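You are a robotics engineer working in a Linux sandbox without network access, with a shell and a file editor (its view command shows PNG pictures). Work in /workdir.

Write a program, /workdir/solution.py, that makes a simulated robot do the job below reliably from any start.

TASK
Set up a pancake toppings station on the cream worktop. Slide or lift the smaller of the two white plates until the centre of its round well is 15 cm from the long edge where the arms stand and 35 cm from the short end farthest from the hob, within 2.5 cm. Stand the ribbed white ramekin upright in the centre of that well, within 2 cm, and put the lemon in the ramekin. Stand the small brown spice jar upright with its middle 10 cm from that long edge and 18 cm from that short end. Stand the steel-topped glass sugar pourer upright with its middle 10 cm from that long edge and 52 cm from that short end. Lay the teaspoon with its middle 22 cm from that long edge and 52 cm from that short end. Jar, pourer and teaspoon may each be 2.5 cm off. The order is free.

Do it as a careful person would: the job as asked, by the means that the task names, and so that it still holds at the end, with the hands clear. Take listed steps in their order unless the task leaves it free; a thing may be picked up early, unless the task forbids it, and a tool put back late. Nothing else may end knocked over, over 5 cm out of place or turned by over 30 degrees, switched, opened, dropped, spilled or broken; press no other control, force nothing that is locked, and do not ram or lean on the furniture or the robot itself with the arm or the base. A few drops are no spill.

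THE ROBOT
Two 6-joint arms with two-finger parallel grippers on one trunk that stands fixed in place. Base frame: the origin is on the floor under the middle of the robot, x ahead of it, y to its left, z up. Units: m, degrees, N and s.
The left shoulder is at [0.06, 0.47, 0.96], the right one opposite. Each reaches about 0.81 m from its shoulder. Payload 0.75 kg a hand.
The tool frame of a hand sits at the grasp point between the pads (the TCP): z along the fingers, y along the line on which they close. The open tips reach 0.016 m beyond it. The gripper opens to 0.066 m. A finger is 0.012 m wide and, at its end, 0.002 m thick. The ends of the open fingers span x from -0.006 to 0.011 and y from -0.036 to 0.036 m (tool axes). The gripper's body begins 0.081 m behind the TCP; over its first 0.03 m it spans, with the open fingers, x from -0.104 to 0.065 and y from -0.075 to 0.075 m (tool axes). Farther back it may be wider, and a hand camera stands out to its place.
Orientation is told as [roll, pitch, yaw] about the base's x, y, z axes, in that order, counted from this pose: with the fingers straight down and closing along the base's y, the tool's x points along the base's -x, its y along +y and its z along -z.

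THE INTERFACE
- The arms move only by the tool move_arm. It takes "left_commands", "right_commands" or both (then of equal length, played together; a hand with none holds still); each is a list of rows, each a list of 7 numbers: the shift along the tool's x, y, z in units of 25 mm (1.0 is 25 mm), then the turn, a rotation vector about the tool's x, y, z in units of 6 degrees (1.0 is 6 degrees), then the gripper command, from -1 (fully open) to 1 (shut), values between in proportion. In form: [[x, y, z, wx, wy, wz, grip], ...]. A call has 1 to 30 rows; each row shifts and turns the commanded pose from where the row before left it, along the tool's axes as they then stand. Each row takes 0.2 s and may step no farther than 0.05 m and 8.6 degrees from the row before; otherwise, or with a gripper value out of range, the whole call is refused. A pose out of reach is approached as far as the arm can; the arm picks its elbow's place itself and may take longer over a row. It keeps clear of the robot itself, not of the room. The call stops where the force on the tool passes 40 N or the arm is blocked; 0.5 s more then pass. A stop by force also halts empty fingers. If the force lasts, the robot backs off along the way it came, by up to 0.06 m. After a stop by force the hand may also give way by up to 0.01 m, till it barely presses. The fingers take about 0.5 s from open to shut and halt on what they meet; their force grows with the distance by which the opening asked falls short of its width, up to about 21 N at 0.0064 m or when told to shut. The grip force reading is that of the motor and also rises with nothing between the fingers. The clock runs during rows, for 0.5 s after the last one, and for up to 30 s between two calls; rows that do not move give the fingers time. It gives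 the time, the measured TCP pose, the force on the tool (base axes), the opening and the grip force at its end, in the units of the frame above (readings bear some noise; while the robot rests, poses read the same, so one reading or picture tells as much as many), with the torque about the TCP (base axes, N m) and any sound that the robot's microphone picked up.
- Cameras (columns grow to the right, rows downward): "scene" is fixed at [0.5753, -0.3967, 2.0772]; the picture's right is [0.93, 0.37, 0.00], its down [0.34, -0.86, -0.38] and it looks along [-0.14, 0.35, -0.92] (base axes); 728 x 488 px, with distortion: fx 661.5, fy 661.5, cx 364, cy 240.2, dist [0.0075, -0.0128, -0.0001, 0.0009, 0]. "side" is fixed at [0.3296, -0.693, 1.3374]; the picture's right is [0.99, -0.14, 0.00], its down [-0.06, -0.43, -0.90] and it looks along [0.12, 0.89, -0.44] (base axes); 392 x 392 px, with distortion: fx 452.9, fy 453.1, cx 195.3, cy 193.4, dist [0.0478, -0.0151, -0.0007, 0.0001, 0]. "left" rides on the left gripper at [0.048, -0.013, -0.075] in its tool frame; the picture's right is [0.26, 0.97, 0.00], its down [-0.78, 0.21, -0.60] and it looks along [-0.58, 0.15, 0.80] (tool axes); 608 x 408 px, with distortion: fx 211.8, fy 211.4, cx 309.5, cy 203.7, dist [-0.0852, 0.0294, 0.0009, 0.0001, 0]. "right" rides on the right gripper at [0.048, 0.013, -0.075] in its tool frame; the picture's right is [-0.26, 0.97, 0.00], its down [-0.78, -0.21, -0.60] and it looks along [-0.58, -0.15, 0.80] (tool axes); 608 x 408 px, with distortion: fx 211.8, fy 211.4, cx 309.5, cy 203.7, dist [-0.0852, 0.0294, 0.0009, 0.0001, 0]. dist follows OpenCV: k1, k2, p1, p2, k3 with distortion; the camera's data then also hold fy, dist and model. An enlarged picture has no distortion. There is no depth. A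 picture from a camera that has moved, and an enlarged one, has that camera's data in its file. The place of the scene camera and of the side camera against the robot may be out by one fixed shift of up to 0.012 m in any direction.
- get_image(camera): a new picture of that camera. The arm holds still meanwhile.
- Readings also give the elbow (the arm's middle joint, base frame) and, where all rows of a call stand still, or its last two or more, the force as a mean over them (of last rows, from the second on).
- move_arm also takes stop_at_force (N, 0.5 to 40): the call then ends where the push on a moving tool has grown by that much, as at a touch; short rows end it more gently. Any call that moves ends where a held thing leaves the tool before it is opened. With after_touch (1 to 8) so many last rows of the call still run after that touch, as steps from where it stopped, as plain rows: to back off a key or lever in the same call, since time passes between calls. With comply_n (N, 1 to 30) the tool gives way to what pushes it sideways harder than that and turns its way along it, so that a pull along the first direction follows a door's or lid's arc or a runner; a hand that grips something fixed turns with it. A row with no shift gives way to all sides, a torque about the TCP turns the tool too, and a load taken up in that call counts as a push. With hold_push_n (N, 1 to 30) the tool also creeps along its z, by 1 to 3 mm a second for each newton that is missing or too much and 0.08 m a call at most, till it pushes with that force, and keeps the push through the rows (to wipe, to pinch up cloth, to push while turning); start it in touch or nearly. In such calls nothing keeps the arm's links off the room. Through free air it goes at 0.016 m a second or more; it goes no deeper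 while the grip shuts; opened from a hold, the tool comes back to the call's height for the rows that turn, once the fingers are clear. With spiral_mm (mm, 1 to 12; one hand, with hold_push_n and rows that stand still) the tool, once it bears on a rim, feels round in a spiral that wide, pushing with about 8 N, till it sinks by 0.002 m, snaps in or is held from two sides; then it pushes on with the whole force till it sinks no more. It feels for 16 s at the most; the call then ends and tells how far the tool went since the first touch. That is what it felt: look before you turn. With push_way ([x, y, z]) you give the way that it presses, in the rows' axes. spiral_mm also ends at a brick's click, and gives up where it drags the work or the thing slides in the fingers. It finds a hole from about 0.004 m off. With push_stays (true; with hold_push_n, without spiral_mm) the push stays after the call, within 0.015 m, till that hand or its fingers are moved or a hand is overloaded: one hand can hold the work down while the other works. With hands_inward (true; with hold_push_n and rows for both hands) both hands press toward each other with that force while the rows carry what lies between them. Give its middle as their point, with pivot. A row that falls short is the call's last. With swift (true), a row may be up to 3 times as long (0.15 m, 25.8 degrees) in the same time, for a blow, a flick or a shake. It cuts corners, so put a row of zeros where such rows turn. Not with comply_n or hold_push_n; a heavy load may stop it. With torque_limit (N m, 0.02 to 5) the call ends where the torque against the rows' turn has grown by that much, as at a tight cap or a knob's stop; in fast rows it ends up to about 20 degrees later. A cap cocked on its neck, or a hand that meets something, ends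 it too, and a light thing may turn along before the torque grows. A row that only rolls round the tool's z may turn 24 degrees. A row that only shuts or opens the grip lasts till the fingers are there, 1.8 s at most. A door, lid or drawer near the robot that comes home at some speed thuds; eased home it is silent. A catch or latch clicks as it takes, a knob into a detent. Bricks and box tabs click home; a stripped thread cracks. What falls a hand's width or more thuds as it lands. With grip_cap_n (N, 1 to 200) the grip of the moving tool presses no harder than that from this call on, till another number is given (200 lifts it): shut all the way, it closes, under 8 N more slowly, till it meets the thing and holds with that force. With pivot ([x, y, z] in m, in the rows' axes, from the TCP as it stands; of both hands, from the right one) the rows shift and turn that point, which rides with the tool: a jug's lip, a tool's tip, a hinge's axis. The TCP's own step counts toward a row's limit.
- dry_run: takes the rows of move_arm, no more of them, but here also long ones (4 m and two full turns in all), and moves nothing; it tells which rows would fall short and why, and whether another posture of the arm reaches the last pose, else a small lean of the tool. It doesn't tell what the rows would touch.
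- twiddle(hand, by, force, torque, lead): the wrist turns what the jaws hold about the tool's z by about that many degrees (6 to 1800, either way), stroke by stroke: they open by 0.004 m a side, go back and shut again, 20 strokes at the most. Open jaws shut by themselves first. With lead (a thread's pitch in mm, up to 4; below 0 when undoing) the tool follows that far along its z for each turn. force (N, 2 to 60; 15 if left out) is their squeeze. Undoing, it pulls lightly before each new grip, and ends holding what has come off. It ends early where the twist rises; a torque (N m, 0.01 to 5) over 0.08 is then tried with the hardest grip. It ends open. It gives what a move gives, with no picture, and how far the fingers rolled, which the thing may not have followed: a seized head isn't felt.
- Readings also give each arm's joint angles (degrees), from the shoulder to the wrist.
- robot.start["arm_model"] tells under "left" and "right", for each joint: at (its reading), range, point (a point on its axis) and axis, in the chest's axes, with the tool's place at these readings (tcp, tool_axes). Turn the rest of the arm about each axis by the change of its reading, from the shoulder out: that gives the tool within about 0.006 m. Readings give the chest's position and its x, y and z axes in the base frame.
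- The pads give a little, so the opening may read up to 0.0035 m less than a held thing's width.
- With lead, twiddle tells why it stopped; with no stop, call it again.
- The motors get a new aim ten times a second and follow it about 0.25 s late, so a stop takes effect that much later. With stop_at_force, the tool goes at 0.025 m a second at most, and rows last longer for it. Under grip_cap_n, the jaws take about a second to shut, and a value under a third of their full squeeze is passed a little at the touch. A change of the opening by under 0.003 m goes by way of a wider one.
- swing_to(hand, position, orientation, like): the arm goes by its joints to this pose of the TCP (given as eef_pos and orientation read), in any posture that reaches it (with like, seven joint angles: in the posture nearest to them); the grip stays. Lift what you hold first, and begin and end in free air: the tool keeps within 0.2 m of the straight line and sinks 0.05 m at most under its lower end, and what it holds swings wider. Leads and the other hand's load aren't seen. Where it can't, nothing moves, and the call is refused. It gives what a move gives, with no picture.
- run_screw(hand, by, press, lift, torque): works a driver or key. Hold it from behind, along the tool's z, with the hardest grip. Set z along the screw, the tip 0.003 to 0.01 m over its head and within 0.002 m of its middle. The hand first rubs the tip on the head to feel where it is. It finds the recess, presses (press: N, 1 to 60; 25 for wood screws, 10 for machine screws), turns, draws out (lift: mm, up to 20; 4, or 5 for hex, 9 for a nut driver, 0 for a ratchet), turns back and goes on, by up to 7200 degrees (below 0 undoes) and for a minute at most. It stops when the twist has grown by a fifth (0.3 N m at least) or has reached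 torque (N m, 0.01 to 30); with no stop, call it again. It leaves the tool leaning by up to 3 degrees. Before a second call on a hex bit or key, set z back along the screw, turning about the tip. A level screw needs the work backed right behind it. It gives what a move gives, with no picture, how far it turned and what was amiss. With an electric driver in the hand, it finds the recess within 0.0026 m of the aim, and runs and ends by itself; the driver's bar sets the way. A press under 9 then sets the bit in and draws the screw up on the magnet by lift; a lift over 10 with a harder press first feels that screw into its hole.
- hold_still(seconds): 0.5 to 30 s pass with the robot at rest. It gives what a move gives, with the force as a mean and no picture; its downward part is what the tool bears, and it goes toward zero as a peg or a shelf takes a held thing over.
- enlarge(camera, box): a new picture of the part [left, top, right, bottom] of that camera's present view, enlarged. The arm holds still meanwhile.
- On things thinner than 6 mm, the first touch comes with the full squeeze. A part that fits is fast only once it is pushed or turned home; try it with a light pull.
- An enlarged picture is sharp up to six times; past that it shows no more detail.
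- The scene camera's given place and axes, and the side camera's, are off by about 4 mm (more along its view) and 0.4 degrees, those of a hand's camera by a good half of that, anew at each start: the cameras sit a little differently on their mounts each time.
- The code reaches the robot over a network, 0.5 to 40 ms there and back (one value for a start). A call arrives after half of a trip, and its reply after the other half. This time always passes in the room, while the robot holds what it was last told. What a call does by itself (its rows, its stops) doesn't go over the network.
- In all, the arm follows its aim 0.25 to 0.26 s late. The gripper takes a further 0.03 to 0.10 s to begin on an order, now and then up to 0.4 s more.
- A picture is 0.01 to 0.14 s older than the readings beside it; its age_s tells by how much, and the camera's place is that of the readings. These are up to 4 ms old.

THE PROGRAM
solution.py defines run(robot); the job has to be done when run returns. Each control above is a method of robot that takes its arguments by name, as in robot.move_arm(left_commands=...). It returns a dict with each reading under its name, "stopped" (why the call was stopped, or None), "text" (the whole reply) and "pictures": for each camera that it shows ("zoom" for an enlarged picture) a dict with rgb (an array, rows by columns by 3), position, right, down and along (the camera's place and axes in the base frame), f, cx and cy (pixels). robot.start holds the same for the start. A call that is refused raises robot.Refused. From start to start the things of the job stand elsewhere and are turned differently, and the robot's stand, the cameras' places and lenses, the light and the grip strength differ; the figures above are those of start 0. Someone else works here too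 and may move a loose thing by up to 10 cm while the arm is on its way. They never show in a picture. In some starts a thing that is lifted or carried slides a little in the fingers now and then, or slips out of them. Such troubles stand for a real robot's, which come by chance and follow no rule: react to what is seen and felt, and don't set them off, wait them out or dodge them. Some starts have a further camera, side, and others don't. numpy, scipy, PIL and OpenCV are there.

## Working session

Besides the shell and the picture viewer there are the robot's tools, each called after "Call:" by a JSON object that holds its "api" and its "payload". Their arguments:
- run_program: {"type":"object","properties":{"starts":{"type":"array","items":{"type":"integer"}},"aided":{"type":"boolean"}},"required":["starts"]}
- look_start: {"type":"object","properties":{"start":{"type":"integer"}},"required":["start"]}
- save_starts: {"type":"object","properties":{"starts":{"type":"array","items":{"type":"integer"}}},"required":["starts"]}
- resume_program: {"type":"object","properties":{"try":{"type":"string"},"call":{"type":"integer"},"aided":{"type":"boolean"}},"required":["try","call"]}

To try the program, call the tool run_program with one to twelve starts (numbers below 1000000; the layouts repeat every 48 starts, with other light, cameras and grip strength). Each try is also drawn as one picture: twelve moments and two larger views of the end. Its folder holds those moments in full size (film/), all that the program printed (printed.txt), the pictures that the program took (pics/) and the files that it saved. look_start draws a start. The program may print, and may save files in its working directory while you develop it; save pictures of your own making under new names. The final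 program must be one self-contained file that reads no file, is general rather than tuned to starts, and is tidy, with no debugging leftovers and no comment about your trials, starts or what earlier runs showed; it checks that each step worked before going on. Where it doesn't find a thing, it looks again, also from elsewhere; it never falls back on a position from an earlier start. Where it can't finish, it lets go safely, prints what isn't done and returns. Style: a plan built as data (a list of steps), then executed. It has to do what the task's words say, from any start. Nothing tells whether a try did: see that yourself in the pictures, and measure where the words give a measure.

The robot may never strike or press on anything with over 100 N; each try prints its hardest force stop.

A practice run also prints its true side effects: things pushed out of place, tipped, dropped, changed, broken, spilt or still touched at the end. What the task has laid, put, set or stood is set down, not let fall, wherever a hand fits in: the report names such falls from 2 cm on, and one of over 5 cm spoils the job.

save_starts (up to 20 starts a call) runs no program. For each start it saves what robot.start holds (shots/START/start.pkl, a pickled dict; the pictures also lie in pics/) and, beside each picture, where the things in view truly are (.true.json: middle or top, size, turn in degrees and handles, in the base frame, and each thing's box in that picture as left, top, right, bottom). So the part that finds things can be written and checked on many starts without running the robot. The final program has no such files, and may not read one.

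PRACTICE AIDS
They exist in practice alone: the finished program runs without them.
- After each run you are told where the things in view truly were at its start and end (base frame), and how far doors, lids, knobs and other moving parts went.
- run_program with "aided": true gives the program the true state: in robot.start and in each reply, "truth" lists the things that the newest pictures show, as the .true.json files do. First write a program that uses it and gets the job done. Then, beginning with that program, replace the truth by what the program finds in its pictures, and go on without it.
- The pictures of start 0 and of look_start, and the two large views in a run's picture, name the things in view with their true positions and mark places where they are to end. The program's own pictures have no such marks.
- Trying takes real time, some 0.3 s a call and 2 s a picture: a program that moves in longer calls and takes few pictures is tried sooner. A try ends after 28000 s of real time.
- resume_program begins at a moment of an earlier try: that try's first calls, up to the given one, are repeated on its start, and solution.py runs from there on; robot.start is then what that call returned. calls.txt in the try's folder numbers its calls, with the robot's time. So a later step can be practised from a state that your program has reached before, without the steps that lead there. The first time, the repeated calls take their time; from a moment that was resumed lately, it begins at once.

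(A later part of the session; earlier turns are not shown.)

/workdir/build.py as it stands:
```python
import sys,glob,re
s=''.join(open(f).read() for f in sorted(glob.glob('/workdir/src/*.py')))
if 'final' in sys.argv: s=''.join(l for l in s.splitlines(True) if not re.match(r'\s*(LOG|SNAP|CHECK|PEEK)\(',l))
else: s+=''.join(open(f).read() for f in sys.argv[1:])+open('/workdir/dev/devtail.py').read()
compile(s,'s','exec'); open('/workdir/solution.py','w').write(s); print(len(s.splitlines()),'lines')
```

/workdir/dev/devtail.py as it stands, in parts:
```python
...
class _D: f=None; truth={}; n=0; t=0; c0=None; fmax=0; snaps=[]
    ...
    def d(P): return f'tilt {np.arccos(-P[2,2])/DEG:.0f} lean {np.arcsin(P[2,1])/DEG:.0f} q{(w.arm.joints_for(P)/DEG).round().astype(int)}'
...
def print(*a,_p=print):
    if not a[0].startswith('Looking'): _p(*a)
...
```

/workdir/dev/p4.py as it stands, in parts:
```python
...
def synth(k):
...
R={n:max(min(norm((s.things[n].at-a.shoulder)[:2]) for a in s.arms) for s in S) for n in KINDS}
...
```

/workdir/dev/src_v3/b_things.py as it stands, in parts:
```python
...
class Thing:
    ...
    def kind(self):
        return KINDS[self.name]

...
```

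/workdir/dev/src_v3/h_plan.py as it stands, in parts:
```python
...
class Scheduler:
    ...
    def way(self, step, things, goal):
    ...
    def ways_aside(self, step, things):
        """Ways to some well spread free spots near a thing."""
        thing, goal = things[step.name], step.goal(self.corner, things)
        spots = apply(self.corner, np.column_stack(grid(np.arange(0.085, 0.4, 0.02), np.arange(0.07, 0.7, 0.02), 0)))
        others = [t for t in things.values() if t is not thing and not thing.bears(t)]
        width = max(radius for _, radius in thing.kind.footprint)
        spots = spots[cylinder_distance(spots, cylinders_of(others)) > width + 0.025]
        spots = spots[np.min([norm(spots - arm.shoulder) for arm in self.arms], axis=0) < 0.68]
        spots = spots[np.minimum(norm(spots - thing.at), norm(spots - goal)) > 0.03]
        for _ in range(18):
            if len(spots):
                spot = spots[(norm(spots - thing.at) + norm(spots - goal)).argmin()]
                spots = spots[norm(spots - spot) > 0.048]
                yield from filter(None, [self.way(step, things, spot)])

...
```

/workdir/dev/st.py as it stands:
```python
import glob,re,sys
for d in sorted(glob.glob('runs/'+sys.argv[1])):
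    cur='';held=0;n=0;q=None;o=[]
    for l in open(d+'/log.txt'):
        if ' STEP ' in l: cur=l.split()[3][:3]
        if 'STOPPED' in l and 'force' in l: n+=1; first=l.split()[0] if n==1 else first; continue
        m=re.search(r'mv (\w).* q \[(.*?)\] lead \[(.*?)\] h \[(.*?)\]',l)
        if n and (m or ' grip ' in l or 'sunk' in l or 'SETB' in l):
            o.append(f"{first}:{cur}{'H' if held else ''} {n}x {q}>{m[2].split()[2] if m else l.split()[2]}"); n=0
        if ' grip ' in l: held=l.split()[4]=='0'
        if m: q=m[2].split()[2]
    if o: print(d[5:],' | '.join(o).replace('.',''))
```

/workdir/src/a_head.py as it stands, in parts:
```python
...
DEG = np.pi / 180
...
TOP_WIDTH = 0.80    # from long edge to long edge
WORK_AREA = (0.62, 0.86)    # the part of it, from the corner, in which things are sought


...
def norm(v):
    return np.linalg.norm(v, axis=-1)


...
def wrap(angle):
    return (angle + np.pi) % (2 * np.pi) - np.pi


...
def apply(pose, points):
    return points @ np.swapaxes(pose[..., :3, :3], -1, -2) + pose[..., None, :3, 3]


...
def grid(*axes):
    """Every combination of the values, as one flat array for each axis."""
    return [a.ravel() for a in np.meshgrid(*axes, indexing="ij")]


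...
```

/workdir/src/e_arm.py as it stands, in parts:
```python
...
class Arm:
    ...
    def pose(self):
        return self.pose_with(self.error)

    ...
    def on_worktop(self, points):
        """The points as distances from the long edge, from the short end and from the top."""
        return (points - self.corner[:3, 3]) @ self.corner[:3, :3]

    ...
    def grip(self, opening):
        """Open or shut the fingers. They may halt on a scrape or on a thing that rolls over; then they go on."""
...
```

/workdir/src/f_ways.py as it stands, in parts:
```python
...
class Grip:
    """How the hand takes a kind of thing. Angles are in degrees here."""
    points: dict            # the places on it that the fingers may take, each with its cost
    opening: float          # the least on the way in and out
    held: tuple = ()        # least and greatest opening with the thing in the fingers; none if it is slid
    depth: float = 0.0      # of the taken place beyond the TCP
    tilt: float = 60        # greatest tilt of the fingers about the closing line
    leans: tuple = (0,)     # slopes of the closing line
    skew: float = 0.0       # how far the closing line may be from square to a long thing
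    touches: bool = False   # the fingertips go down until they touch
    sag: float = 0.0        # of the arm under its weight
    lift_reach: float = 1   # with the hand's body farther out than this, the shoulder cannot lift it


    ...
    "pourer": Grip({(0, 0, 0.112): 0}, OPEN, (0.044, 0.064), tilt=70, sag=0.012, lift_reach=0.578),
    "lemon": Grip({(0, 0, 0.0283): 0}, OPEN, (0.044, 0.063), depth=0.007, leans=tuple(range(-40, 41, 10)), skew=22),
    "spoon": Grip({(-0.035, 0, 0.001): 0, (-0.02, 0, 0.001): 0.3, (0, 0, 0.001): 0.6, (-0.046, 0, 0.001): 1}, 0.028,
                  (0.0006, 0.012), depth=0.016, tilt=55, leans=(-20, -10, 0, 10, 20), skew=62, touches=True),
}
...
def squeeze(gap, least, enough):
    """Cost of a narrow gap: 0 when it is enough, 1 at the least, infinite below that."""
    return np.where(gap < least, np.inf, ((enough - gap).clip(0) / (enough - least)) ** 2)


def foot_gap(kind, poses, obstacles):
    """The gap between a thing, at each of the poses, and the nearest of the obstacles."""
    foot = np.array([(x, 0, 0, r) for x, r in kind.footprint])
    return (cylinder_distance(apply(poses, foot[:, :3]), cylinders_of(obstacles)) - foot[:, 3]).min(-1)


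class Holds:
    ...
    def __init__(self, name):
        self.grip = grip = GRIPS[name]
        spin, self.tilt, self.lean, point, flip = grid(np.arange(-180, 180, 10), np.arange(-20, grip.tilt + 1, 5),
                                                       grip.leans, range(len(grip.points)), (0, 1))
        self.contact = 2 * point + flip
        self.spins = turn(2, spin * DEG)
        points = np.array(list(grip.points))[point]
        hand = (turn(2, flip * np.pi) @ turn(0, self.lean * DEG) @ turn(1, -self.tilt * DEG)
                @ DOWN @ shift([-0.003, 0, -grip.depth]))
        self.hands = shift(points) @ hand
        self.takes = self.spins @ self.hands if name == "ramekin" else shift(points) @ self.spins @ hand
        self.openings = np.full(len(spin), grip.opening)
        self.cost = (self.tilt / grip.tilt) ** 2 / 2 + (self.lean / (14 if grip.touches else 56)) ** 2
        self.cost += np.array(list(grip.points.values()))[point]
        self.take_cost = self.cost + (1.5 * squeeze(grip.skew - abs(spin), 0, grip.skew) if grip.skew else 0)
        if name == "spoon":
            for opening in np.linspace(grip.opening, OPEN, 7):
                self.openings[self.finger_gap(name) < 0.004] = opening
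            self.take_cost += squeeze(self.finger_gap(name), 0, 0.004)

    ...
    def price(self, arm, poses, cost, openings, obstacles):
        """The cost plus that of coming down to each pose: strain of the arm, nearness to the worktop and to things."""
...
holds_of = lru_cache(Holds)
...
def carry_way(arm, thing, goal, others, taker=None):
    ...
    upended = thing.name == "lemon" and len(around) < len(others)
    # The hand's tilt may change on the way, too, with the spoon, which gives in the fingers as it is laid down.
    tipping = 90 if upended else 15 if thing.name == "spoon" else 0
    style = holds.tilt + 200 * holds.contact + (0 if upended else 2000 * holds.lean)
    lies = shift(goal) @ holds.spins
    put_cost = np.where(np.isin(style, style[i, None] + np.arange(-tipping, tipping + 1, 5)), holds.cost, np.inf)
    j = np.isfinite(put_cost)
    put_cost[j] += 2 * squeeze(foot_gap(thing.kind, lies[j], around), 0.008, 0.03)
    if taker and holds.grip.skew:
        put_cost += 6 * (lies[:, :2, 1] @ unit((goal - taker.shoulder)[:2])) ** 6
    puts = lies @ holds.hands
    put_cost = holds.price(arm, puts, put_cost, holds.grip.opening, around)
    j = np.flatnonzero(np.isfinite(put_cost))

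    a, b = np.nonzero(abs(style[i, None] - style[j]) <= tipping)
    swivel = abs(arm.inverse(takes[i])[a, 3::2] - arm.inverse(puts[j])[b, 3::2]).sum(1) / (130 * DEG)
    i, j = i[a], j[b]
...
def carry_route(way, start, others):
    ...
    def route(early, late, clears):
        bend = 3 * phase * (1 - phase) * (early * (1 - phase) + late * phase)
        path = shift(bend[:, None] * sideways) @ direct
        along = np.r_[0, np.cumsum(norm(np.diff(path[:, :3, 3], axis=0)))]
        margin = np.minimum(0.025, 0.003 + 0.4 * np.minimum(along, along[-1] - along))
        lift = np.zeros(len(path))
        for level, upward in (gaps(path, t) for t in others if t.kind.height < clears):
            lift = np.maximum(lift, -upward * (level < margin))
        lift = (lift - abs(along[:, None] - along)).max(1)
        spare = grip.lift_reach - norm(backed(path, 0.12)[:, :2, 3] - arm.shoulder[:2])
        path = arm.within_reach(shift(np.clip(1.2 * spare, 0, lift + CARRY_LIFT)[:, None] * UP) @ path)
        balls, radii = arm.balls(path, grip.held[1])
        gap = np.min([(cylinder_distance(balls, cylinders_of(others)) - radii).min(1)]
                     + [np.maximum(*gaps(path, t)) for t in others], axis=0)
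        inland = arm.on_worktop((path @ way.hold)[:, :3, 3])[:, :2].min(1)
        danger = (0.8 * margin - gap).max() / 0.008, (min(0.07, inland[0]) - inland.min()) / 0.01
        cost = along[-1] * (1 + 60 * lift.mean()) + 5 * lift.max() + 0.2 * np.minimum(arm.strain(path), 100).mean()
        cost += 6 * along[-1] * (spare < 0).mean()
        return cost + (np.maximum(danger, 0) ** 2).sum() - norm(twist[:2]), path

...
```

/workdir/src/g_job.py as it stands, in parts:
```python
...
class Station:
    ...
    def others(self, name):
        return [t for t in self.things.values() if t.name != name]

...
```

```bash
cd /workdir && python3 - <<'E'
import sys; sys.path.append('dev'); from ed import *
rep('a','''WORK_AREA = (0.62, 0.86)    # the part of it, from the corner, in which things are sought
''','''WORK_AREA = (0.62, 0.86)    # the part of it, from the corner, in which things are sought and the hands come down
STATION_LENGTH = 0.665      # nothing is brought farther than this from the short end, toward the cook's things
''')
rep('f','''        inland = arm.on_worktop((path @ way.hold)[:, :3, 3])[:, :2].min(1)
        danger = (0.8 * margin - gap).max() / 0.008, (min(0.07, inland[0]) - inland.min()) / 0.01
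''','''        x, y, _ = arm.on_worktop((path @ way.hold)[:, :3, 3]).T
        inside = np.min([x - 0.07, y - 0.07, STATION_LENGTH - kind.radius - y], axis=0)
        danger = (0.8 * margin - gap).max() / 0.008, (min(0, inside[0]) - inside.min()) / 0.01
''')
rep('h','''        spots = apply(self.corner, np.column_stack(grid(np.arange(0.085, 0.4, 0.02), np.arange(0.07, 0.7, 0.02), 0)))
''','''        spots = grid(np.arange(0.085, 0.4, 0.02), np.arange(0.07, STATION_LENGTH - thing.kind.radius, 0.02), 0)
        spots = apply(self.corner, np.column_stack(spots))
''')
E
export OMP_NUM_THREADS=1; cat dev/p4.py; (python3 dev/p1.py - > /tmp/p1.txt &  python3 dev/p4.py - $(seq 0 39) > /tmp/p4.txt; wait); cat /tmp/p1.txt /tmp/p4.txt
```

```text
from p1 import *
S=[station(s) for s in range(36)]
def synth(k):
    rng=np.random.default_rng(k); st=station(int(rng.integers(36)))
    while True:
        T={'plate':st.things['plate']}; src=[S[i] for i in rng.integers(36,size=2)]
        if any(abs(o.corner[0,3]-st.corner[0,3])>.01 for o in src): continue
        for n in list(KINDS)[1:]:
            o=src[n in('spoon','pourer')]; t=o.things[n]; T[n]=Thing(n,t.at-o.corner[:3,3]+st.corner[:3,3]+rng.normal(size=3)*[.004,.01,0],rng.uniform(0,6) if n=='lemon' else t.yaw)
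        r={n:min(norm((t.at-a.shoulder)[:2]) for a in st.arms) for n,t in T.items()}
        if all(foot_gap(t.kind,t.pose,[o for o in T.values() if o is not t])>.012 and r[n]<R[n]+.01 for n,t in T.items()): break
    st.things=T; return st
R={n:max(min(norm((s.things[n].at-a.shoulder)[:2]) for a in s.arms) for s in S) for n in KINDS}
if __name__=='__main__':
    for k in map(int,sys.argv[2:]): sim(synth(k),k,sys.argv[1])
10  pou* l0.0 spo* r4.1 spo l3.9 pla r0.7 pou l0.0 ram r0.8 jar r0.0 lem r2.1  10.9
12  pla* r0.1 spo* l3.8 spo l0.5 pla r0.2 pou l0.2 ram r0.3 jar r0.0 lem r1.0  43.5
15  pla* l0.1 spo* r1.6 spo l3.0 pla r0.3 pou l2.1 ram r0.3 jar r0.0 lem r1.1  16.0
25  pla l0.4 pou l0.4 spo l5.0 ram r0.5 jar r0.1 lem r1.7  34.2
28  pla r0.2 pou l0.1 spo l7.7 ram r0.3 jar r0.0 lem r1.0  46.2
4  pla* r0.3 spo* r4.5 spo l1.6 pla r0.4 pou l1.0 ram r0.5 jar r0.0 lem r1.9  15.4
11  pla r0.2 pou l0.1 spo l6.3 ram r0.3 jar r0.1 lem r1.1  58.7
27  spo l2.6 pla l0.2 pou l0.3 ram r0.9 jar r0.0 ['lemon'] 2.0
```

```bash
cd /workdir && export OMP_NUM_THREADS=1; python3 dev/p4.py v 27 | cut -c1-200; python3 dev/p1.py spoon 25 28 10 12; W=170 ./lg '014_start2[58]' 'STEP spoon|RESULT'; cat > /tmp/a.py <<'E'
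import sys; sys.path.insert(0,'dev')
from p4 import *
st=synth(27); print({n:(t.at-st.corner[:3,3]).round(3) for n,t in st.things.items()}, st.corner[:2,3])
E
python3 /tmp/a.py
```

```text
27  spo l2.6 pla l0.2 pou l0.3 ram r0.9 jar r0.0 ['lemon'] 2.1
    spoon left cost 2.6 to [0.22 0.52] skew -20 x -32 op 34 | tilt 25 lean 0 q[-33 -33  49 -18  56  45] | tilt 25 lean 0 q[-20 -56  89 -25  40  57]
    plate left cost 0.2 to [0.15 0.35] skew 48 x 15 op 10 | tilt 15 lean 0 q[-44 -53  80  -2  48   5] | tilt 15 lean 0 q[-48 -32  43   0  64   0]
    pourer left cost 0.3 to [0.1  0.52] skew 20 x 8 op 66 | tilt 20 lean 0 q[-20 -43  47   0  66  -1] | tilt 20 lean 0 q[-36 -76  96  -2  49   5]
    ramekin right cost 0.9 to [0.15 0.35] skew 0 x 9 op 36 | tilt 25 lean 0 q[ 38 -76 115 -28  34  59] | tilt 25 lean 0 q[ 55 -31  39 -16  62  40]
    jar right cost 0.0 to [0.1  0.18] skew -30 x 4 op 66 | tilt 5 lean 0 q[ 27 -40  48   0  77  -3] | tilt 5 lean 0 q[ 46 -52  70   0  67  -4]
25  pla l0.4 pou l0.4 spo l5.0 ram r0.5 jar r0.1 lem r1.7  30.6
    spoon left cost 5.0 to [0.22 0.52] skew -20 x -33 op 41 | tilt 45 lean 0 q[-32 -21  33 -37  46  57] | tilt 45 lean 0 q[-15 -48  85 -59  48 105]
28  pla r0.2 pou l0.1 spo l7.7 ram r0.3 jar r0.0 lem r1.0  47.1
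    spoon left cost 7.7 to [0.22 0.52] skew -20 x -44 op 41 | tilt 50 lean 0 q[-34 -18  29 -42  43  58] | tilt 45 lean 0 q[-23 -51  90 -65  35  98]
10  pou* l0.0 spo* r4.1 spo l3.9 pla r0.7 pou l0.0 ram r0.8 jar r0.0 lem r2.1  10.8
    spoon right cost 4.1 to [0.09 0.25] skew 30 x -37 op 66 | tilt 50 lean 0 q[ 34 -20  34  36  34 -48] | tilt 40 lean 0 q[  34  -38   64   44   68 -105]
    spoon left cost 3.9 to [0.22 0.52] skew -10 x -32 op 34 | tilt 22 lean -10 q[-54 -27  36  -9  61  -3] | tilt 14 lean -10 q[-24 -32  44 -14  77  39]
12  pla* r0.1 spo* l3.8 spo l0.5 pla r0.2 pou l0.2 ram r0.3 jar r0.0 lem r1.0  31.4
    spoon left cost 3.8 to [0.25 0.41] skew -40 x -34 op 60 | tilt 50 lean 0 q[-41 -20  35 -15  27  20] | tilt 40 lean 0 q[-35 -36  60 -37  37  59]
    spoon left cost 0.5 to [0.22 0.52] skew -10 x -32 op 34 | tilt 25 lean 0 q[-39 -32  47 -11  52  26] | tilt 25 lean 0 q[-42 -49  78  15  39 -31]
== runs/014_start25
68 STEP spoon left cost 6.5 to [0.22 0.52] skew -20 x -33 op 41 | tilt 45 lean 0 q[-32 -18 27 -34 52 56] | tilt 45 lean 0 q[-18 -51 90 -63 41 102]
208 RESULT pla 6 jar 4 pou 14 spo 6 ram 2 lem 1/t35 z 0.896
== runs/014_start28
66 STEP spoon left cost 8.9 to [0.22 0.52] skew -30 x -44 op 47 | tilt 45 lean 0 q[-38 -18 26 -22 42 37] | tilt 45 lean 0 q[-24 -50 89 -61 36 98]
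200 RESULT pla 4 jar 3 pou 3 spo 10 ram 1 lem 6/t35 z 0.896
{'plate': array([0.11, 0.45, 0.  ]), 'ramekin': array([0.083, 0.062, 0.   ]), 'jar': array([0.247, 0.078, 0.   ]), 'pourer': array([0.31 , 0.565, 0.   ]), 'lemon': array([0.357, 0.225, 0.   ]), 'spoon': array([0.247, 0.355, 0.   ])} [ 0.3 -0.3]
```

```bash
cd /workdir && export OMP_NUM_THREADS=1; cat > /tmp/a.py <<'E'
import sys; sys.path.insert(0,'dev')
from p4 import *
st=synth(27); arm=st.arms[1]; t=st.things['lemon']; d=t.at-arm.shoulder; print(norm(d[:2]),wrap(t.yaw-np.arctan2(d[1],d[0]))/DEG, {k:round(v,3) for k,v in R.items()})
print(sorted(round(min(norm((s.things['lemon'].at-a.shoulder)[:2]) for a in s.arms),3).item() for s in S)[-10:])
print(sorted({tuple(s.corner[:2,3].round(2).tolist()) for s in S}))
for n,ys in (('lemon',range(0,180,10)),('spoon',range(0,360,20)),('jar',[0]),('ramekin',[0]),('pourer',[0]),('plate',[0,180])):
  h=holds_of(n); print(n)
  for r in (.68,.70,.72,.74,.76,.78):
    print(r,' '.join(f'{h.price(arm,Thing(n,np.array([.06+r*.8,-.47+r*.6,.85]),y*DEG+.6435).pose@h.takes,h.take_cost,h.openings,[]).min():4.1f}' for y in ys),end='\n' if len(ys)>2 else ' | ')
E
python3 /tmp/a.py
```

```text
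0.7152386874831727 88.6390654340977 {'plate': np.float64(0.617), 'ramekin': np.float64(0.556), 'jar': np.float64(0.69), 'pourer': np.float64(0.717), 'lemon': np.float64(0.74), 'spoon': np.float64(0.735)}
[0.674, 0.675, 0.696, 0.7, 0.704, 0.713, 0.715, 0.716, 0.725, 0.74]
[(0.3, -0.45), (0.3, -0.4), (0.3, -0.35), (0.3, -0.3), (0.35, -0.45), (0.35, -0.4), (0.35, -0.35)]
lemon
0.68  0.2  0.2  0.3  0.3  0.4  0.5  0.8  1.3  1.7  2.2  1.7  1.3  0.8  0.5  0.4  0.3  0.3  0.2
0.7  0.4  0.4  0.4  0.4  0.6  0.9  1.2  1.8  2.7  4.8  2.7  1.8  1.2  0.9  0.6  0.4  0.4  0.4
0.72  0.7  0.6  0.7  0.7  0.9  1.2  1.9  2.8  5.7  inf  5.7  2.8  1.9  1.2  0.9  0.7  0.7  0.6
0.74  1.2  1.0  1.0  1.2  1.5  2.3  3.2  inf  inf  inf  inf  inf  3.2  2.3  1.5  1.2  1.0  1.0
0.76  2.8  2.9  3.0  3.3  3.9  4.8  inf  inf  inf  inf  inf  inf  inf  4.8  3.9  3.3  3.0  2.9
0.78  inf  inf  inf  inf  inf  inf  inf  inf  inf  inf  inf  inf  inf  inf  inf  inf  inf  inf
spoon
0.68  0.2  0.2  0.3  0.7  1.4  1.4  0.9  0.7  0.6  0.6  0.6  0.7  0.9  1.4  1.4  0.7  0.3  0.2
0.7  0.2  0.3  0.4  0.9  1.8  2.0  1.4  1.2  1.0  0.9  1.0  1.2  1.4  2.0  1.8  0.9  0.4  0.3
0.72  0.3  0.3  0.6  1.2  2.7  3.7  2.7  1.7  1.3  1.2  1.3  1.7  2.7  3.7  2.7  1.2  0.6  0.3
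0.74  0.5  0.5  0.9  1.9  4.5  6.2  5.1  3.2  2.3  2.1  2.3  3.2  5.1  6.2  4.5  1.9  0.9  0.5
0.76  0.7  1.0  1.7  3.8  inf  inf  inf  inf  inf  inf  inf  inf  inf  inf  inf  3.8  1.7  1.0
0.78  2.2  2.5  3.9  inf  inf  inf  inf  inf  inf  inf  inf  inf  inf  inf  inf  inf  3.9  2.5
jar
0.68  0.2 | 0.7  0.3 | 0.72  0.6 | 0.74  1.1 | 0.76  2.8 | 0.78  inf | ramekin
0.68  0.4 | 0.7  0.5 | 0.72  1.1 | 0.74  inf | 0.76  inf | 0.78  inf | pourer
0.68  0.2 | 0.7  0.4 | 0.72  0.6 | 0.74  1.2 | 0.76  2.6 | 0.78  inf | plate
0.68  0.7  0.2 | 0.7  0.8  0.3 | 0.72  1.1  0.4 | 0.74  3.8  0.6 | 0.76  inf  0.9 | 0.78  inf  1.3 | 
```

```bash
cd /workdir && export OMP_NUM_THREADS=1; python3 - <<'E'
import sys; sys.path.append('dev'); from ed import *
rep('f','''        self.take_cost = self.cost + (1.5 * squeeze(grip.skew - abs(spin), 0, grip.skew) if grip.skew else 0)
''','''        easy_skew, greatest_skew = grip.skew
        self.take_cost = self.cost + np.where(abs(spin) > greatest_skew, np.inf, (spin / easy_skew) ** 2)
''')
rep('f','''    skew: float = 0.0       # how far the closing line may be from square to a long thing
''','''    skew: tuple = (np.inf, np.inf)      # how far from square to a long thing the fingers close with ease, and at most
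''')
rep('f','skew=22)','skew=(18, 40))')
rep('f','skew=62,','skew=(50, 60),')
E
python3 /tmp/a.py | sed -n 4,10p; python3 dev/p4.py lemon 27; cat > /tmp/b.py <<'E'
import sys; sys.path.insert(0,'dev')
from p4 import *
for k,s in enumerate(S):
    t=s.things['lemon']; a=min(s.arms,key=lambda a:norm(t.at-a.shoulder)); d=t.at-a.shoulder
    if norm(d[:2])>.66: print(k,a.side,norm(d[:2]).round(3),round(wrap(2*(t.yaw-np.arctan2(d[1],d[0])))/2/DEG),foot_gap(t.kind,t.pose,s.others('lemon')).round(3))
E
python3 /tmp/b.py
```

```text
lemon
0.68  0.2  0.2  0.3  0.3  0.4  0.5  0.8  1.3  1.7  2.2  1.7  1.3  0.8  0.5  0.4  0.3  0.3  0.2
0.7  0.4  0.4  0.4  0.4  0.6  0.9  1.2  1.8  2.7  4.2  2.7  1.8  1.2  0.9  0.6  0.4  0.4  0.4
0.72  0.7  0.6  0.7  0.7  0.9  1.2  1.9  2.8  4.4  6.5  4.4  2.8  1.9  1.2  0.9  0.7  0.7  0.6
0.74  1.2  1.0  1.0  1.2  1.5  2.3  3.2  4.8  6.9  inf  6.9  4.8  3.2  2.3  1.5  1.2  1.0  1.0
0.76  2.8  2.9  3.0  3.3  3.9  4.8  6.3  8.5  inf  inf  inf  8.5  6.3  4.8  3.9  3.3  3.0  2.9
0.78  inf  inf  inf  inf  inf  inf  inf  inf  inf  inf  inf  inf  inf  inf  inf  inf  inf  inf
27  spo l2.6 pla l0.2 pou l0.3 ram r0.9 jar r0.0 lem r8.0  13.1
    lemon right cost 8.0 to [0.15 0.35] skew 30 x 6 op 66 | tilt 52 lean -30 q[  25  -20   30   46   45 -103] | tilt 30 lean 0 q[ 51 -32  42  12  53 -24]
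0 right 0.704 -14 0.078
2 right 0.716 51 0.088
4 right 0.663 -87 0.05
5 right 0.666 -19 0.116
11 right 0.696 51 0.109
12 right 0.667 -2 0.107
13 right 0.669 -36 0.103
14 right 0.74 -44 0.117
16 right 0.666 -6 0.122
21 right 0.671 24 0.111
24 right 0.725 -27 0.184
25 right 0.715 -22 0.044
26 right 0.675 -79 0.085
30 right 0.713 4 0.062
31 right 0.67 -33 0.142
34 right 0.674 64 0.024
35 right 0.7 6 0.066
```

```bash
cd /workdir && python3 - <<'E'
import sys; sys.path.append('dev'); from ed import *
rep('f','if taker and holds.grip.skew:','if taker and thing.kind.discs:')
E
W=150 ./lg '019_start15' 'STEP|peek|grip|STOP|sunk|SURV' 77 120;  W=150 ./lg '019_start16' 'STEP|peek|grip|STOP|sunk' 70 92; W=150 ./lg '019_start29' 'STEP|peek|SURV|contact|sunk' 12 38
```

```text
== runs/019_start15
77 SURVEY plate [88 466 0] e[0 1] ramekin [72 154 0] e[0 2] jar [140 41 0] e[0 0] pourer [330 561 0] e[0 1] lemon [286 102 0] e[0 -2] y2 spoon [87 278
77 STEP spoon left cost 3.7 to [0.22 0.52] skew 20 x -33 op 41 | tilt 40 lean 0 q[-62 -22 32 6 40 -5] | tilt 40 lean 0 q[-29 -38 63 -39 41 69]
86 grip l 0.0407 -> 0.0406
89 sunk 0.2 z 0.8675 [-9.1, 17.9, 7.7]
90 peek spoon [0.437, -0.173, 0.857] tilt 13 yaw -38.0 [0.847, 0.868] hand [0.407 -0.148 0.868] w 0.0406
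92 grip l 0.016 -> 0.0157
93 sunk -0.0 z 0.8676 [-9.6, 18.6, 10.7]
94 grip l 0 -> 0.0013
99 peek spoon [0.428, -0.184, 0.882] tilt 86 yaw -68.0 [0.861, 0.904] hand [0.409 -0.149 0.889] w 0.0013
101 peek spoon [0.458, -0.122, 0.906] tilt 87 yaw -70.0 [0.885, 0.927] hand [0.44 -0.086 0.912] w 0.0013
103 peek spoon [0.492, -0.059, 0.905] tilt 87 yaw -74.0 [0.887, 0.923] hand [0.477 -0.02 0.914] w 0.0013
105 peek spoon [0.523, 0.004, 0.902] tilt 87 yaw -77.0 [0.885, 0.92] hand [0.508 0.044 0.911] w 0.0013
107 peek spoon [0.556, 0.057, 0.892] tilt 87 yaw -80.0 [0.874, 0.91] hand [0.545 0.096 0.9] w 0.0013
110 sunk 6.1 z 0.868 [-7.2, 5.6, 7.8]
111 sunk -0.0 z 0.868 [-7.1, 5.5, 7.4]
112 peek spoon [0.557, 0.06, 0.86] tilt 87 yaw -80.0 [0.84, 0.881] hand [0.546 0.099 0.868] w 0.0013
113 STOPPED [-7.9, 3.5, 0.4] [0.7, 3.8, 4.0] row 1 (left hand): the force on the tool passed its limit at 40 N 
114 grip l 0.028 -> 0.0282
116 peek spoon [0.546, 0.058, 0.857] tilt 5 yaw -88.0 [0.849, 0.865] hand [0.528 0.148 0.932] w 0.0282
119 grip l 0.066 -> 0.0659
120 SURVEY plate [88 466 0] e[0 1] ramekin [72 154 0] e[0 2] jar [140 41 0] e[0 0] pourer [330 561 0] e[0 1] lemon [286 102 0] e[0 -2] y2 spoon [196 5
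120 STEP spoon left cost 1.9 to [0.22 0.52] skew -0 x -33 op 28 | tilt 35 lean 0 q[-29 -32 50 -34 59 76] | tilt 35 lean 0 q[-30 -36 58 -30 45 60]
== runs/019_start16
70 STEP spoon right cost 5.4 to [0.22 0.52] skew -50 x -33 op 66 | tilt 31 lean 10 q[40 -26 36 -33 70 94] | tilt 31 lean 10 q[52 -26 37 -5 48 23]
81 sunk -0.0 z 0.8773 [-23.4, -14.2, 8.3]
82 peek spoon [0.594, -0.197, 0.857] tilt 13 yaw -96.0 [0.847, 0.868] hand [0.588 -0.155 0.877] w 0.0661
84 grip r 0.016 -> 0.0157
85 sunk -0.1 z 0.873 [1.4, 3.3, 12.0]
86 grip r 0 -> 0.0
87 grip r 0.028 -> 0.0277
89 peek spoon [0.599, -0.2, 0.857] tilt 18 yaw -97.0 [0.846, 0.869] hand [0.555 -0.135 0.927] w 0.028
92 grip r 0.066 -> 0.0661
== runs/019_start29
12 SURVEY plate [110 448 0] e[0 -2] ramekin [53 55 0] e[0 0] jar [271 180 0] e[-1 -1] pourer [357 530 0] e[-1 -3] lemon [302 92 0] e[-4 -1] y1 spoon [
12 STEP plate right cost 0.2 to [0.15 0.35] skew -52 x 15 op 10 | tilt 15 lean 0 q[53 -34 46 4 62 -2] | tilt 15 lean 0 q[42 -44 64 7 54 -14]
26 mv r [0.428 0.012 0.876] err [-0.6 1.5 9.6 0.6 -0.3 0.1] q [53 -35 44 4 62 -2] lead [0 0 0] h [1 -1] contact F [-15 -20 0]
27 sunk 12.1 z 0.8737 [-1.0, -0.5, 8.1]
28 sunk -0.0 z 0.8737 [2.7, 4.9, 10.7]
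29 peek plate [0.411, 0.051, 0.86] tilt 0 yaw -180.0 [0.85, 0.87] hand [0.425 0.021 0.874] w 0.0106
30 mv r [0.471 -0.081 0.866] err [-2.2 4 7 0.9 -0 0.1] q [43 -44 65 8 50 -15] lead [0 0 0] h [-1 1] contact F [17 18 -1]
31 mv r [0.473 -0.085 0.866] err [-3.6 7.7 6.5 1.3 -0.2 0.5] q [42 -44 65 9 49 -16] lead [0 0 0] h [0.3 1] contact F [13 16 6]
34 peek plate [0.44, -0.015, 0.86] tilt 0 yaw 178.0 [0.85, 0.87] hand [0.452 -0.093 0.978] w 0.0106
38 SURVEY plate [140 384 0] e[0 -1] ramekin [53 55 0] e[0 0] jar [271 180 0] e[-1 -1] pourer [357 530 0] e[-1 -3] lemon [302 92 0] e[-4 -1] y1 spoon [
38 STEP plate right cost 0.1 to [0.15 0.35] skew -27 x 13 op 10 | tilt 10 lean 0 q[48 -37 50 0 65 20] | tilt 10 lean 0 q[45 -41 57 0 62 17]
```

```bash
cd /workdir && python3 build.py && rm -rf dev/src_v4 && cp -r src dev/src_v4; du -sh runs; df -h . | tail -1
```

```text
1517 lines
2.7G	runs
/dev/vda        252G  4.3G   77G   6% /
```

Call:
{"api": "run_program", "payload": {"starts": [49,63,64,77,79,82,54,58,60,62,69,76], "aided": true}}

```text
start 49: the program ran to its end; ended at 354 s after 238 calls; force stops 0; side effects: none; picture: runs/022_start49/film.png
truly, at the start (base frame, m): side plate middle [0.41, 0.1, 0.86], turned 180.0 degrees; island worktop top [0.68, 0.45, 0.85], turned 180.0 degrees; ramekin middle [0.356, -0.259, 0.873], turned -2.0 degrees; spice jar middle [0.52, -0.187, 0.9], turned -85.0 degrees; sugar pourer middle [0.662, 0.139, 0.917], turned -176.0 degrees; lemon middle [0.526, -0.284, 0.878], turned 46.0 degrees; teaspoon middle [0.556, 0.087, 0.857], turned -90.0 degrees; lid middle [0.52, -0.187, 0.944], turned -85.0 degrees
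truly, at the end (base frame, m): side plate middle [0.451, 0.002, 0.86], turned -180.0 degrees; island worktop top [0.68, 0.45, 0.85], turned 180.0 degrees; ramekin middle [0.448, 0.001, 0.879], turned 14.0 degrees; spice jar middle [0.403, -0.171, 0.9], turned -76.0 degrees; sugar pourer middle [0.401, 0.165, 0.917], turned 150.0 degrees; lemon middle [0.449, 0.001, 0.895], turned 59.0 degrees; teaspoon middle [0.523, 0.164, 0.857], turned -59.0 degrees; lid middle [0.403, -0.171, 0.944], turned -76.0 degrees

start 63: the program ran to its end; ended at 477 s after 318 calls; force stops 0; side effects: none; picture: runs/022_start63/film.png
truly, at the start (base frame, m): side plate middle [0.46, 0.0, 0.86], turned -180.0 degrees; island worktop top [0.73, 0.35, 0.85], turned -180.0 degrees; ramekin middle [0.422, -0.298, 0.873], turned -42.0 degrees; spice jar middle [0.49, -0.409, 0.9], turned 62.0 degrees; sugar pourer middle [0.68, 0.11, 0.917], turned -160.0 degrees; lemon middle [0.636, -0.346, 0.878], turned -97.0 degrees; teaspoon middle [0.616, -0.149, 0.857], turned -90.0 degrees; lid middle [0.49, -0.409, 0.944], turned 62.0 degrees
truly, at the end (base frame, m): side plate middle [0.501, -0.094, 0.86], turned 178.0 degrees; island worktop top [0.73, 0.35, 0.85], turned -180.0 degrees; ramekin middle [0.498, -0.095, 0.879], turned -25.0 degrees; spice jar middle [0.452, -0.271, 0.9], turned 83.0 degrees; sugar pourer middle [0.452, 0.068, 0.917], turned 140.0 degrees; lemon middle [0.497, -0.093, 0.897], turned -102.0 degrees; teaspoon middle [0.572, 0.066, 0.857], turned -72.0 degrees; lid middle [0.452, -0.271, 0.944], turned 83.0 degrees; bottle cap middle [0.455, 0.465, 1.056], turned 162.0 degrees

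start 64: the program ran to its end; ended at 398 s after 261 calls; force stops 0; side effects: none; picture: runs/022_start64/film.png
truly, at the start (base frame, m): side plate middle [0.41, 0.0, 0.86], turned 180.0 degrees; island worktop top [0.68, 0.35, 0.85], turned 180.0 degrees; ramekin middle [0.349, -0.402, 0.873], turned 21.0 degrees; spice jar middle [0.518, -0.308, 0.9], turned -172.0 degrees; sugar pourer middle [0.664, 0.101, 0.917], turned -101.0 degrees; lemon middle [0.701, -0.289, 0.878], turned 10.0 degrees; teaspoon middle [0.548, -0.137, 0.857], turned -90.0 degrees; lid middle [0.518, -0.308, 0.944], turned -172.0 degrees
truly, at the end (base frame, m): side plate middle [0.451, -0.097, 0.86], turned -179.0 degrees; island worktop top [0.68, 0.35, 0.85], turned 180.0 degrees; ramekin middle [0.451, -0.098, 0.879], turned 52.0 degrees; spice jar middle [0.401, -0.268, 0.9], turned -164.0 degrees; sugar pourer middle [0.401, 0.071, 0.917], turned -101.0 degrees; lemon middle [0.448, -0.095, 0.896], turned 25.0 degrees; teaspoon middle [0.521, 0.073, 0.857], turned 30.0 degrees; lid middle [0.401, -0.268, 0.944], turned -164.0 degrees; bottle cap middle [0.405, 0.465, 1.056], turned 162.0 degrees; batter bottle middle [0.405, 0.465, 0.956], turned 162.0 degrees

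start 77: the program ran to its end; ended at 294 s after 203 calls; force stops 0; side effects: none; picture: runs/022_start77/film.png
truly, at the start (base frame, m): side plate middle [0.41, 0.05, 0.86], turned -180.0 degrees; island worktop top [0.68, 0.4, 0.85], turned -180.0 degrees; ramekin middle [0.353, -0.345, 0.873], turned -100.0 degrees; spice jar middle [0.572, -0.219, 0.9], turned 63.0 degrees; sugar pourer middle [0.658, 0.133, 0.917], turned 70.0 degrees; lemon middle [0.606, -0.307, 0.878], turned -158.0 degrees; teaspoon middle [0.591, 0.001, 0.857], turned -90.0 degrees; lid middle [0.572, -0.219, 0.944], turned 63.0 degrees
truly, at the end (base frame, m): side plate middle [0.453, -0.044, 0.86], turned 179.0 degrees; island worktop top [0.68, 0.4, 0.85], turned -180.0 degrees; ramekin middle [0.453, -0.045, 0.879], turned -77.0 degrees; spice jar middle [0.404, -0.216, 0.9], turned 75.0 degrees; sugar pourer middle [0.402, 0.121, 0.917], turned 70.0 degrees; lemon middle [0.453, -0.046, 0.895], turned -128.0 degrees; teaspoon middle [0.51, 0.112, 0.857], turned -84.0 degrees; lid middle [0.404, -0.216, 0.944], turned 75.0 degrees; bottle cap middle [0.405, 0.515, 1.056], turned 162.0 degrees

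start 79: the program ran to its end; ended at 371 s after 252 calls; force stops 0; side effects: none; picture: runs/022_start79/film.png
truly, at the start (base frame, m): side plate middle [0.41, 0.05, 0.86], turned -180.0 degrees; island worktop top [0.68, 0.4, 0.85], turned -180.0 degrees; ramekin middle [0.408, -0.353, 0.873], turned -111.0 degrees; spice jar middle [0.502, -0.195, 0.9], turned 152.0 degrees; sugar pourer middle [0.645, 0.144, 0.917], turned 61.0 degrees; lemon middle [0.696, -0.261, 0.878], turned -15.0 degrees; teaspoon middle [0.54, 0.036, 0.857], turned -90.0 degrees; lid middle [0.502, -0.195, 0.944], turned 152.0 degrees
truly, at the end (base frame, m): side plate middle [0.444, -0.048, 0.86], turned -172.0 degrees; island worktop top [0.68, 0.4, 0.85], turned -180.0 degrees; ramekin middle [0.444, -0.049, 0.879], turned -77.0 degrees; spice jar middle [0.403, -0.219, 0.9], turned 152.0 degrees; sugar pourer middle [0.403, 0.113, 0.917], turned 30.0 degrees; lemon middle [0.443, -0.049, 0.896], turned 17.0 degrees; teaspoon middle [0.522, 0.114, 0.857], turned -75.0 degrees; lid middle [0.403, -0.219, 0.944], turned 152.0 degrees; bottle cap middle [0.405, 0.515, 1.056], turned 162.0 degrees; batter bottle middle [0.405, 0.515, 0.956], turned 162.0 degrees

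start 82: the program ran to its end; ended at 426 s after 275 calls; force stops 0; side effects: lemon is still touched; ramekin is still touched; picture: runs/022_start82/film.png
truly, at the start (base frame, m): side plate middle [0.41, 0.1, 0.86], turned -180.0 degrees; island worktop top [0.68, 0.45, 0.85], turned -180.0 degrees; ramekin middle [0.335, -0.267, 0.873], turned -87.0 degrees; spice jar middle [0.606, -0.201, 0.9], turned -74.0 degrees; sugar pourer middle [0.691, 0.234, 0.917], turned 56.0 degrees; lemon middle [0.606, -0.074, 0.878], turned 100.0 degrees; teaspoon middle [0.542, 0.021, 0.857], turned -90.0 degrees; lid middle [0.606, -0.201, 0.944], turned -74.0 degrees
truly, at the end (base frame, m): side plate middle [0.451, -0.007, 0.86], turned -180.0 degrees; island worktop top [0.68, 0.45, 0.85], turned -180.0 degrees; ramekin middle [0.137, -0.217, 1.079], turned -107.0 degrees; spice jar middle [0.401, -0.17, 0.9], turned -54.0 degrees; sugar pourer middle [0.401, 0.167, 0.917], turned 23.0 degrees; lemon middle [0.143, -0.209, 1.107], turned 51.0 degrees; teaspoon middle [0.521, 0.168, 0.857], turned -70.0 degrees; lid middle [0.401, -0.17, 0.944], turned -54.0 degrees
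Not done: the ramekin is not at its place.
Not done: the lemon is not at its place.

start 54: the program ran to its end; ended at 349 s after 240 calls; force stops 0; side effects: none; picture: runs/022_start54/film.png
truly, at the start (base frame, m): side plate middle [0.41, 0.05, 0.86], turned 180.0 degrees; island worktop top [0.68, 0.4, 0.85], turned 180.0 degrees; ramekin middle [0.354, -0.239, 0.873], turned 174.0 degrees; spice jar middle [0.385, -0.33, 0.9], turned -176.0 degrees; sugar pourer middle [0.664, 0.201, 0.917], turned -107.0 degrees; lemon middle [0.659, -0.246, 0.878], turned 44.0 degrees; teaspoon middle [0.59, 0.128, 0.857], turned -90.0 degrees; lid middle [0.385, -0.33, 0.944], turned -176.0 degrees
truly, at the end (base frame, m): side plate middle [0.453, -0.047, 0.86], turned -178.0 degrees; island worktop top [0.68, 0.4, 0.85], turned 180.0 degrees; ramekin middle [0.45, -0.045, 0.879], turned -160.0 degrees; spice jar middle [0.398, -0.222, 0.9], turned -166.0 degrees; sugar pourer middle [0.402, 0.115, 0.917], turned -137.0 degrees; lemon middle [0.448, -0.045, 0.897], turned 71.0 degrees; teaspoon middle [0.521, 0.119, 0.857], turned 160.0 degrees; lid middle [0.398, -0.222, 0.944], turned -166.0 degrees; bottle cap middle [0.405, 0.515, 1.056], turned 162.0 degrees; batter bottle middle [0.405, 0.515, 0.956], turned 162.0 degrees

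start 58: the program ran to its end; ended at 432 s after 278 calls; force stops 0; side effects: none; picture: runs/022_start58/film.png
truly, at the start (base frame, m): side plate middle [0.46, 0.1, 0.86], turned 180.0 degrees; ramekin middle [0.415, -0.231, 0.873], turned -147.0 degrees; spice jar middle [0.577, -0.279, 0.9], turned 92.0 degrees; sugar pourer middle [0.522, 0.307, 0.917], turned 160.0 degrees; lemon middle [0.67, -0.286, 0.878], turned 128.0 degrees; teaspoon middle [0.619, -0.036, 0.857], turned -90.0 degrees; lid middle [0.577, -0.279, 0.944], turned 92.0 degrees
truly, at the end (base frame, m): side plate middle [0.502, 0.005, 0.86], turned -180.0 degrees; island worktop top [0.73, 0.45, 0.85], turned 180.0 degrees; ramekin middle [0.491, 0.001, 0.879], turned -120.0 degrees; spice jar middle [0.453, -0.169, 0.9], turned 113.0 degrees; sugar pourer middle [0.455, 0.171, 0.917], turned 141.0 degrees; lemon middle [0.492, 0.003, 0.897], turned -142.0 degrees; teaspoon middle [0.572, 0.167, 0.857], turned -59.0 degrees; lid middle [0.453, -0.169, 0.944], turned 113.0 degrees

start 60: the program ran to its end; ended at 415 s after 277 calls; force stops 0; side effects: none; picture: runs/022_start60/film.png
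truly, at the start (base frame, m): side plate middle [0.41, 0.05, 0.86], turned -180.0 degrees; island worktop top [0.68, 0.4, 0.85], turned -180.0 degrees; ramekin middle [0.491, -0.225, 0.873], turned 93.0 degrees; spice jar middle [0.39, -0.309, 0.9], turned -159.0 degrees; sugar pourer middle [0.5, 0.288, 0.917], turned 41.0 degrees; lemon middle [0.69, -0.25, 0.878], turned -163.0 degrees; teaspoon middle [0.601, -0.069, 0.857], turned -90.0 degrees; lid middle [0.39, -0.309, 0.944], turned -159.0 degrees; bottle cap middle [0.405, 0.515, 1.056], turned 162.0 degrees
truly, at the end (base frame, m): side plate middle [0.452, -0.05, 0.86], turned -179.0 degrees; island worktop top [0.68, 0.4, 0.85], turned -180.0 degrees; ramekin middle [0.448, -0.048, 0.879], turned 140.0 degrees; spice jar middle [0.4, -0.22, 0.9], turned -149.0 degrees; sugar pourer middle [0.401, 0.119, 0.917], turned 30.0 degrees; lemon middle [0.446, -0.047, 0.896], turned -128.0 degrees; teaspoon middle [0.519, 0.119, 0.857], turned -60.0 degrees; lid middle [0.4, -0.22, 0.944], turned -149.0 degrees; bottle cap middle [0.405, 0.515, 1.056], turned 162.0 degrees; batter bottle middle [0.405, 0.515, 0.956], turned 162.0 degrees

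start 62: the program ran to its end; ended at 335 s after 231 calls; force stops 0; side effects: none; picture: runs/022_start62/film.png
truly, at the start (base frame, m): side plate middle [0.41, 0.15, 0.86], turned 180.0 degrees; island worktop top [0.68, 0.5, 0.85], turned 180.0 degrees; ramekin middle [0.499, -0.128, 0.873], turned -133.0 degrees; spice jar middle [0.532, -0.256, 0.9], turned 107.0 degrees; sugar pourer middle [0.619, 0.229, 0.917], turned 20.0 degrees; lemon middle [0.698, -0.095, 0.878], turned 166.0 degrees; teaspoon middle [0.539, 0.121, 0.857], turned -90.0 degrees; lid middle [0.532, -0.256, 0.944], turned 107.0 degrees
truly, at the end (base frame, m): side plate middle [0.454, 0.045, 0.86], turned -176.0 degrees; island worktop top [0.68, 0.5, 0.85], turned 180.0 degrees; ramekin middle [0.451, 0.046, 0.879], turned -115.0 degrees; spice jar middle [0.4, -0.12, 0.9], turned 127.0 degrees; sugar pourer middle [0.404, 0.218, 0.917], turned 10.0 degrees; lemon middle [0.451, 0.045, 0.895], turned -164.0 degrees; teaspoon middle [0.522, 0.218, 0.857], turned -52.0 degrees; lid middle [0.4, -0.12, 0.944], turned 127.0 degrees

start 69: the program ran to its end; ended at 376 s after 233 calls; force stops 0; side effects: none; picture: runs/022_start69/film.png
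truly, at the start (base frame, m): side plate middle [0.46, 0.0, 0.86], turned -180.0 degrees; island worktop top [0.73, 0.35, 0.85], turned -180.0 degrees; ramekin middle [0.438, -0.376, 0.873], turned -180.0 degrees; spice jar middle [0.555, -0.332, 0.9], turned -36.0 degrees; sugar pourer middle [0.561, 0.206, 0.917], turned 131.0 degrees; lemon middle [0.722, -0.363, 0.878], turned -147.0 degrees; teaspoon middle [0.615, -0.058, 0.857], turned -90.0 degrees; lid middle [0.555, -0.332, 0.944], turned -36.0 degrees
truly, at the end (base frame, m): side plate middle [0.504, -0.101, 0.86], turned 174.0 degrees; island worktop top [0.73, 0.35, 0.85], turned -180.0 degrees; ramekin middle [0.497, -0.097, 0.879], turned -142.0 degrees; spice jar middle [0.451, -0.27, 0.9], turned -26.0 degrees; sugar pourer middle [0.452, 0.068, 0.917], turned 110.0 degrees; lemon middle [0.498, -0.099, 0.895], turned -112.0 degrees; teaspoon middle [0.578, 0.063, 0.857], turned -25.0 degrees; lid middle [0.451, -0.27, 0.944], turned -26.0 degrees; bottle cap middle [0.455, 0.465, 1.056], turned 162.0 degrees; batter bottle middle [0.455, 0.465, 0.956], turned 162.0 degrees

start 76: the program ran to its end; ended at 488 s after 315 calls; force stops 0; side effects: none; picture: runs/022_start76/film.png
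truly, at the start (base frame, m): side plate middle [0.41, 0.05, 0.86], turned -180.0 degrees; island worktop top [0.68, 0.4, 0.85], turned -180.0 degrees; ramekin middle [0.385, -0.261, 0.873], turned -76.0 degrees; spice jar middle [0.588, -0.323, 0.9], turned -109.0 degrees; sugar pourer middle [0.577, 0.208, 0.917], turned -116.0 degrees; lemon middle [0.648, -0.204, 0.878], turned 27.0 degrees; teaspoon middle [0.601, -0.057, 0.857], turned -90.0 degrees; lid middle [0.588, -0.323, 0.944], turned -109.0 degrees
truly, at the end (base frame, m): side plate middle [0.453, -0.043, 0.86], turned 180.0 degrees; island worktop top [0.68, 0.4, 0.85], turned -180.0 degrees; ramekin middle [0.447, -0.045, 0.879], turned -55.0 degrees; spice jar middle [0.403, -0.216, 0.9], turned -89.0 degrees; sugar pourer middle [0.404, 0.123, 0.917], turned -143.0 degrees; lemon middle [0.445, -0.044, 0.896], turned 48.0 degrees; teaspoon middle [0.522, 0.12, 0.857], turned -30.0 degrees; lid middle [0.403, -0.216, 0.944], turned -89.0 degrees; bottle cap middle [0.405, 0.515, 1.056], turned 162.0 degrees; batter bottle middle [0.405, 0.515, 0.956], turned 162.0 degrees
```

```bash
cd /workdir; ./sm '022*' x; python3 dev/st.py '022*'
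```

```text
022_49 12:plaL 34:spoL 71:plaR 95:pouL 128:ramR <131 ram 51 10 0> <133 ram 36 6 0> !unseen 136:ramR 171:jarR 201:lemR 
    RESULT pla 2 jar 3 pou 5 spo 7 ram 3 lem 1/t23 z 0.895
022_54 12:plaR 34:spoL 70:spoL 106:pouL 143:ramR 177:jarR 206:lemR 
    RESULT pla 4 jar 3 pou 5 spo 1 ram 4 lem 2/t33 z 0.897
022_58 12:pouL 44:spoR 80:spoL 121:plaR 145:pouL 177:ramR 213:jarR 243:lemR 
    RESULT pla 5 jar 3 pou 5 spo 4 ram 12 lem 2/t37 z 0.897
022_60 12:plaR 34:spoR 74:spoL 110:pouL !slip 129:pouL !the pourer has slid in the fin 151:pouL 181:ramR 213:jarR 242:lemR 
    RESULT pla 2 jar 0 pou 1 spo 1 ram 4 lem 2/t26 z 0.896
022_62 12:plaL 35:spoL 71:plaL 98:pouL 129:ramR 164:jarR 197:lemR 
    RESULT pla 6 jar 0 pou 4 spo 3 ram 3 lem 1/t30 z 0.895
022_63 12:plaL 35:spoR 73:spoL 113:plaR 136:pouL 172:pouL !the pourer has slid in the fin 197:pouL 224:ramR 257:jarR 285:lemR 
    RESULT pla 6 jar 2 pou 3 spo 4 ram 3 lem 2/t41 z 0.897
022_64 12:spoR 46:plaR 68:spoR !miss 92:spoR 130:pouL 164:ramR 199:jarR 228:lemR 
    RESULT pla 3 jar 2 pou 1 spo 3 ram 1 lem 4/t37 z 0.896
022_69 12:plaR 36:spoL 72:plaR !unseen 85:plaR 108:pouL 139:ramR 171:jarR 200:lemR 
    RESULT pla 4 jar 1 pou 3 spo 11 ram 8 lem 2/t28 z 0.895
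022_76 12:pouL !slip 32:pouL 58:spoL 96:plaR 120:spoL !miss 146:spoL 181:pouL 216:ramR 249:jarR 281:lemR 
    RESULT pla 8 jar 5 pou 5 spo 2 ram 6 lem 2/t34 z 0.896
022_77 12:plaR 35:pouL 68:spoL 105:ramR 140:jarR 170:lemR 
    RESULT pla 7 jar 6 pou 2 spo 13 ram 1 lem 1/t19 z 0.895
022_79 12:plaR <15 pla 11 44 0> <17 pla 4 15 0> !unseen 21:plaL 47:spoL 88:plaR !unseen 99:plaR 124:pouL 155:ramR 190:jarR 219:lemR 
    RESULT pla 6 jar 3 pou 8 spo 6 ram 1 lem 1/t35 z 0.896
022_82 12:plaL 35:spoL 72:plaL 95:pouL 128:ramR <131 ram 15 60 0> <133 ram 3 12 0> !unseen 136:ramR 169:jarR 201:lemR 238:lemR !unseen 250:lemR <265 ram -22 -43 3> <265 lem -20 -41 3> !the hand does not get to its p <267 ram -7 -10 127> <267 lem -7 -11 126> <268 ram -287 -170 80> <268 lem -283 -162 79> <273 ram 190 17 -40> <273 lem 191 10 -39> <275 ram -188 -15 30> <275 lem -189 -7 29> 
    RESULT pla 7 jar 1 pou 3 spo 2 ram 378/t25 lem 10/t44 z 1.107
```

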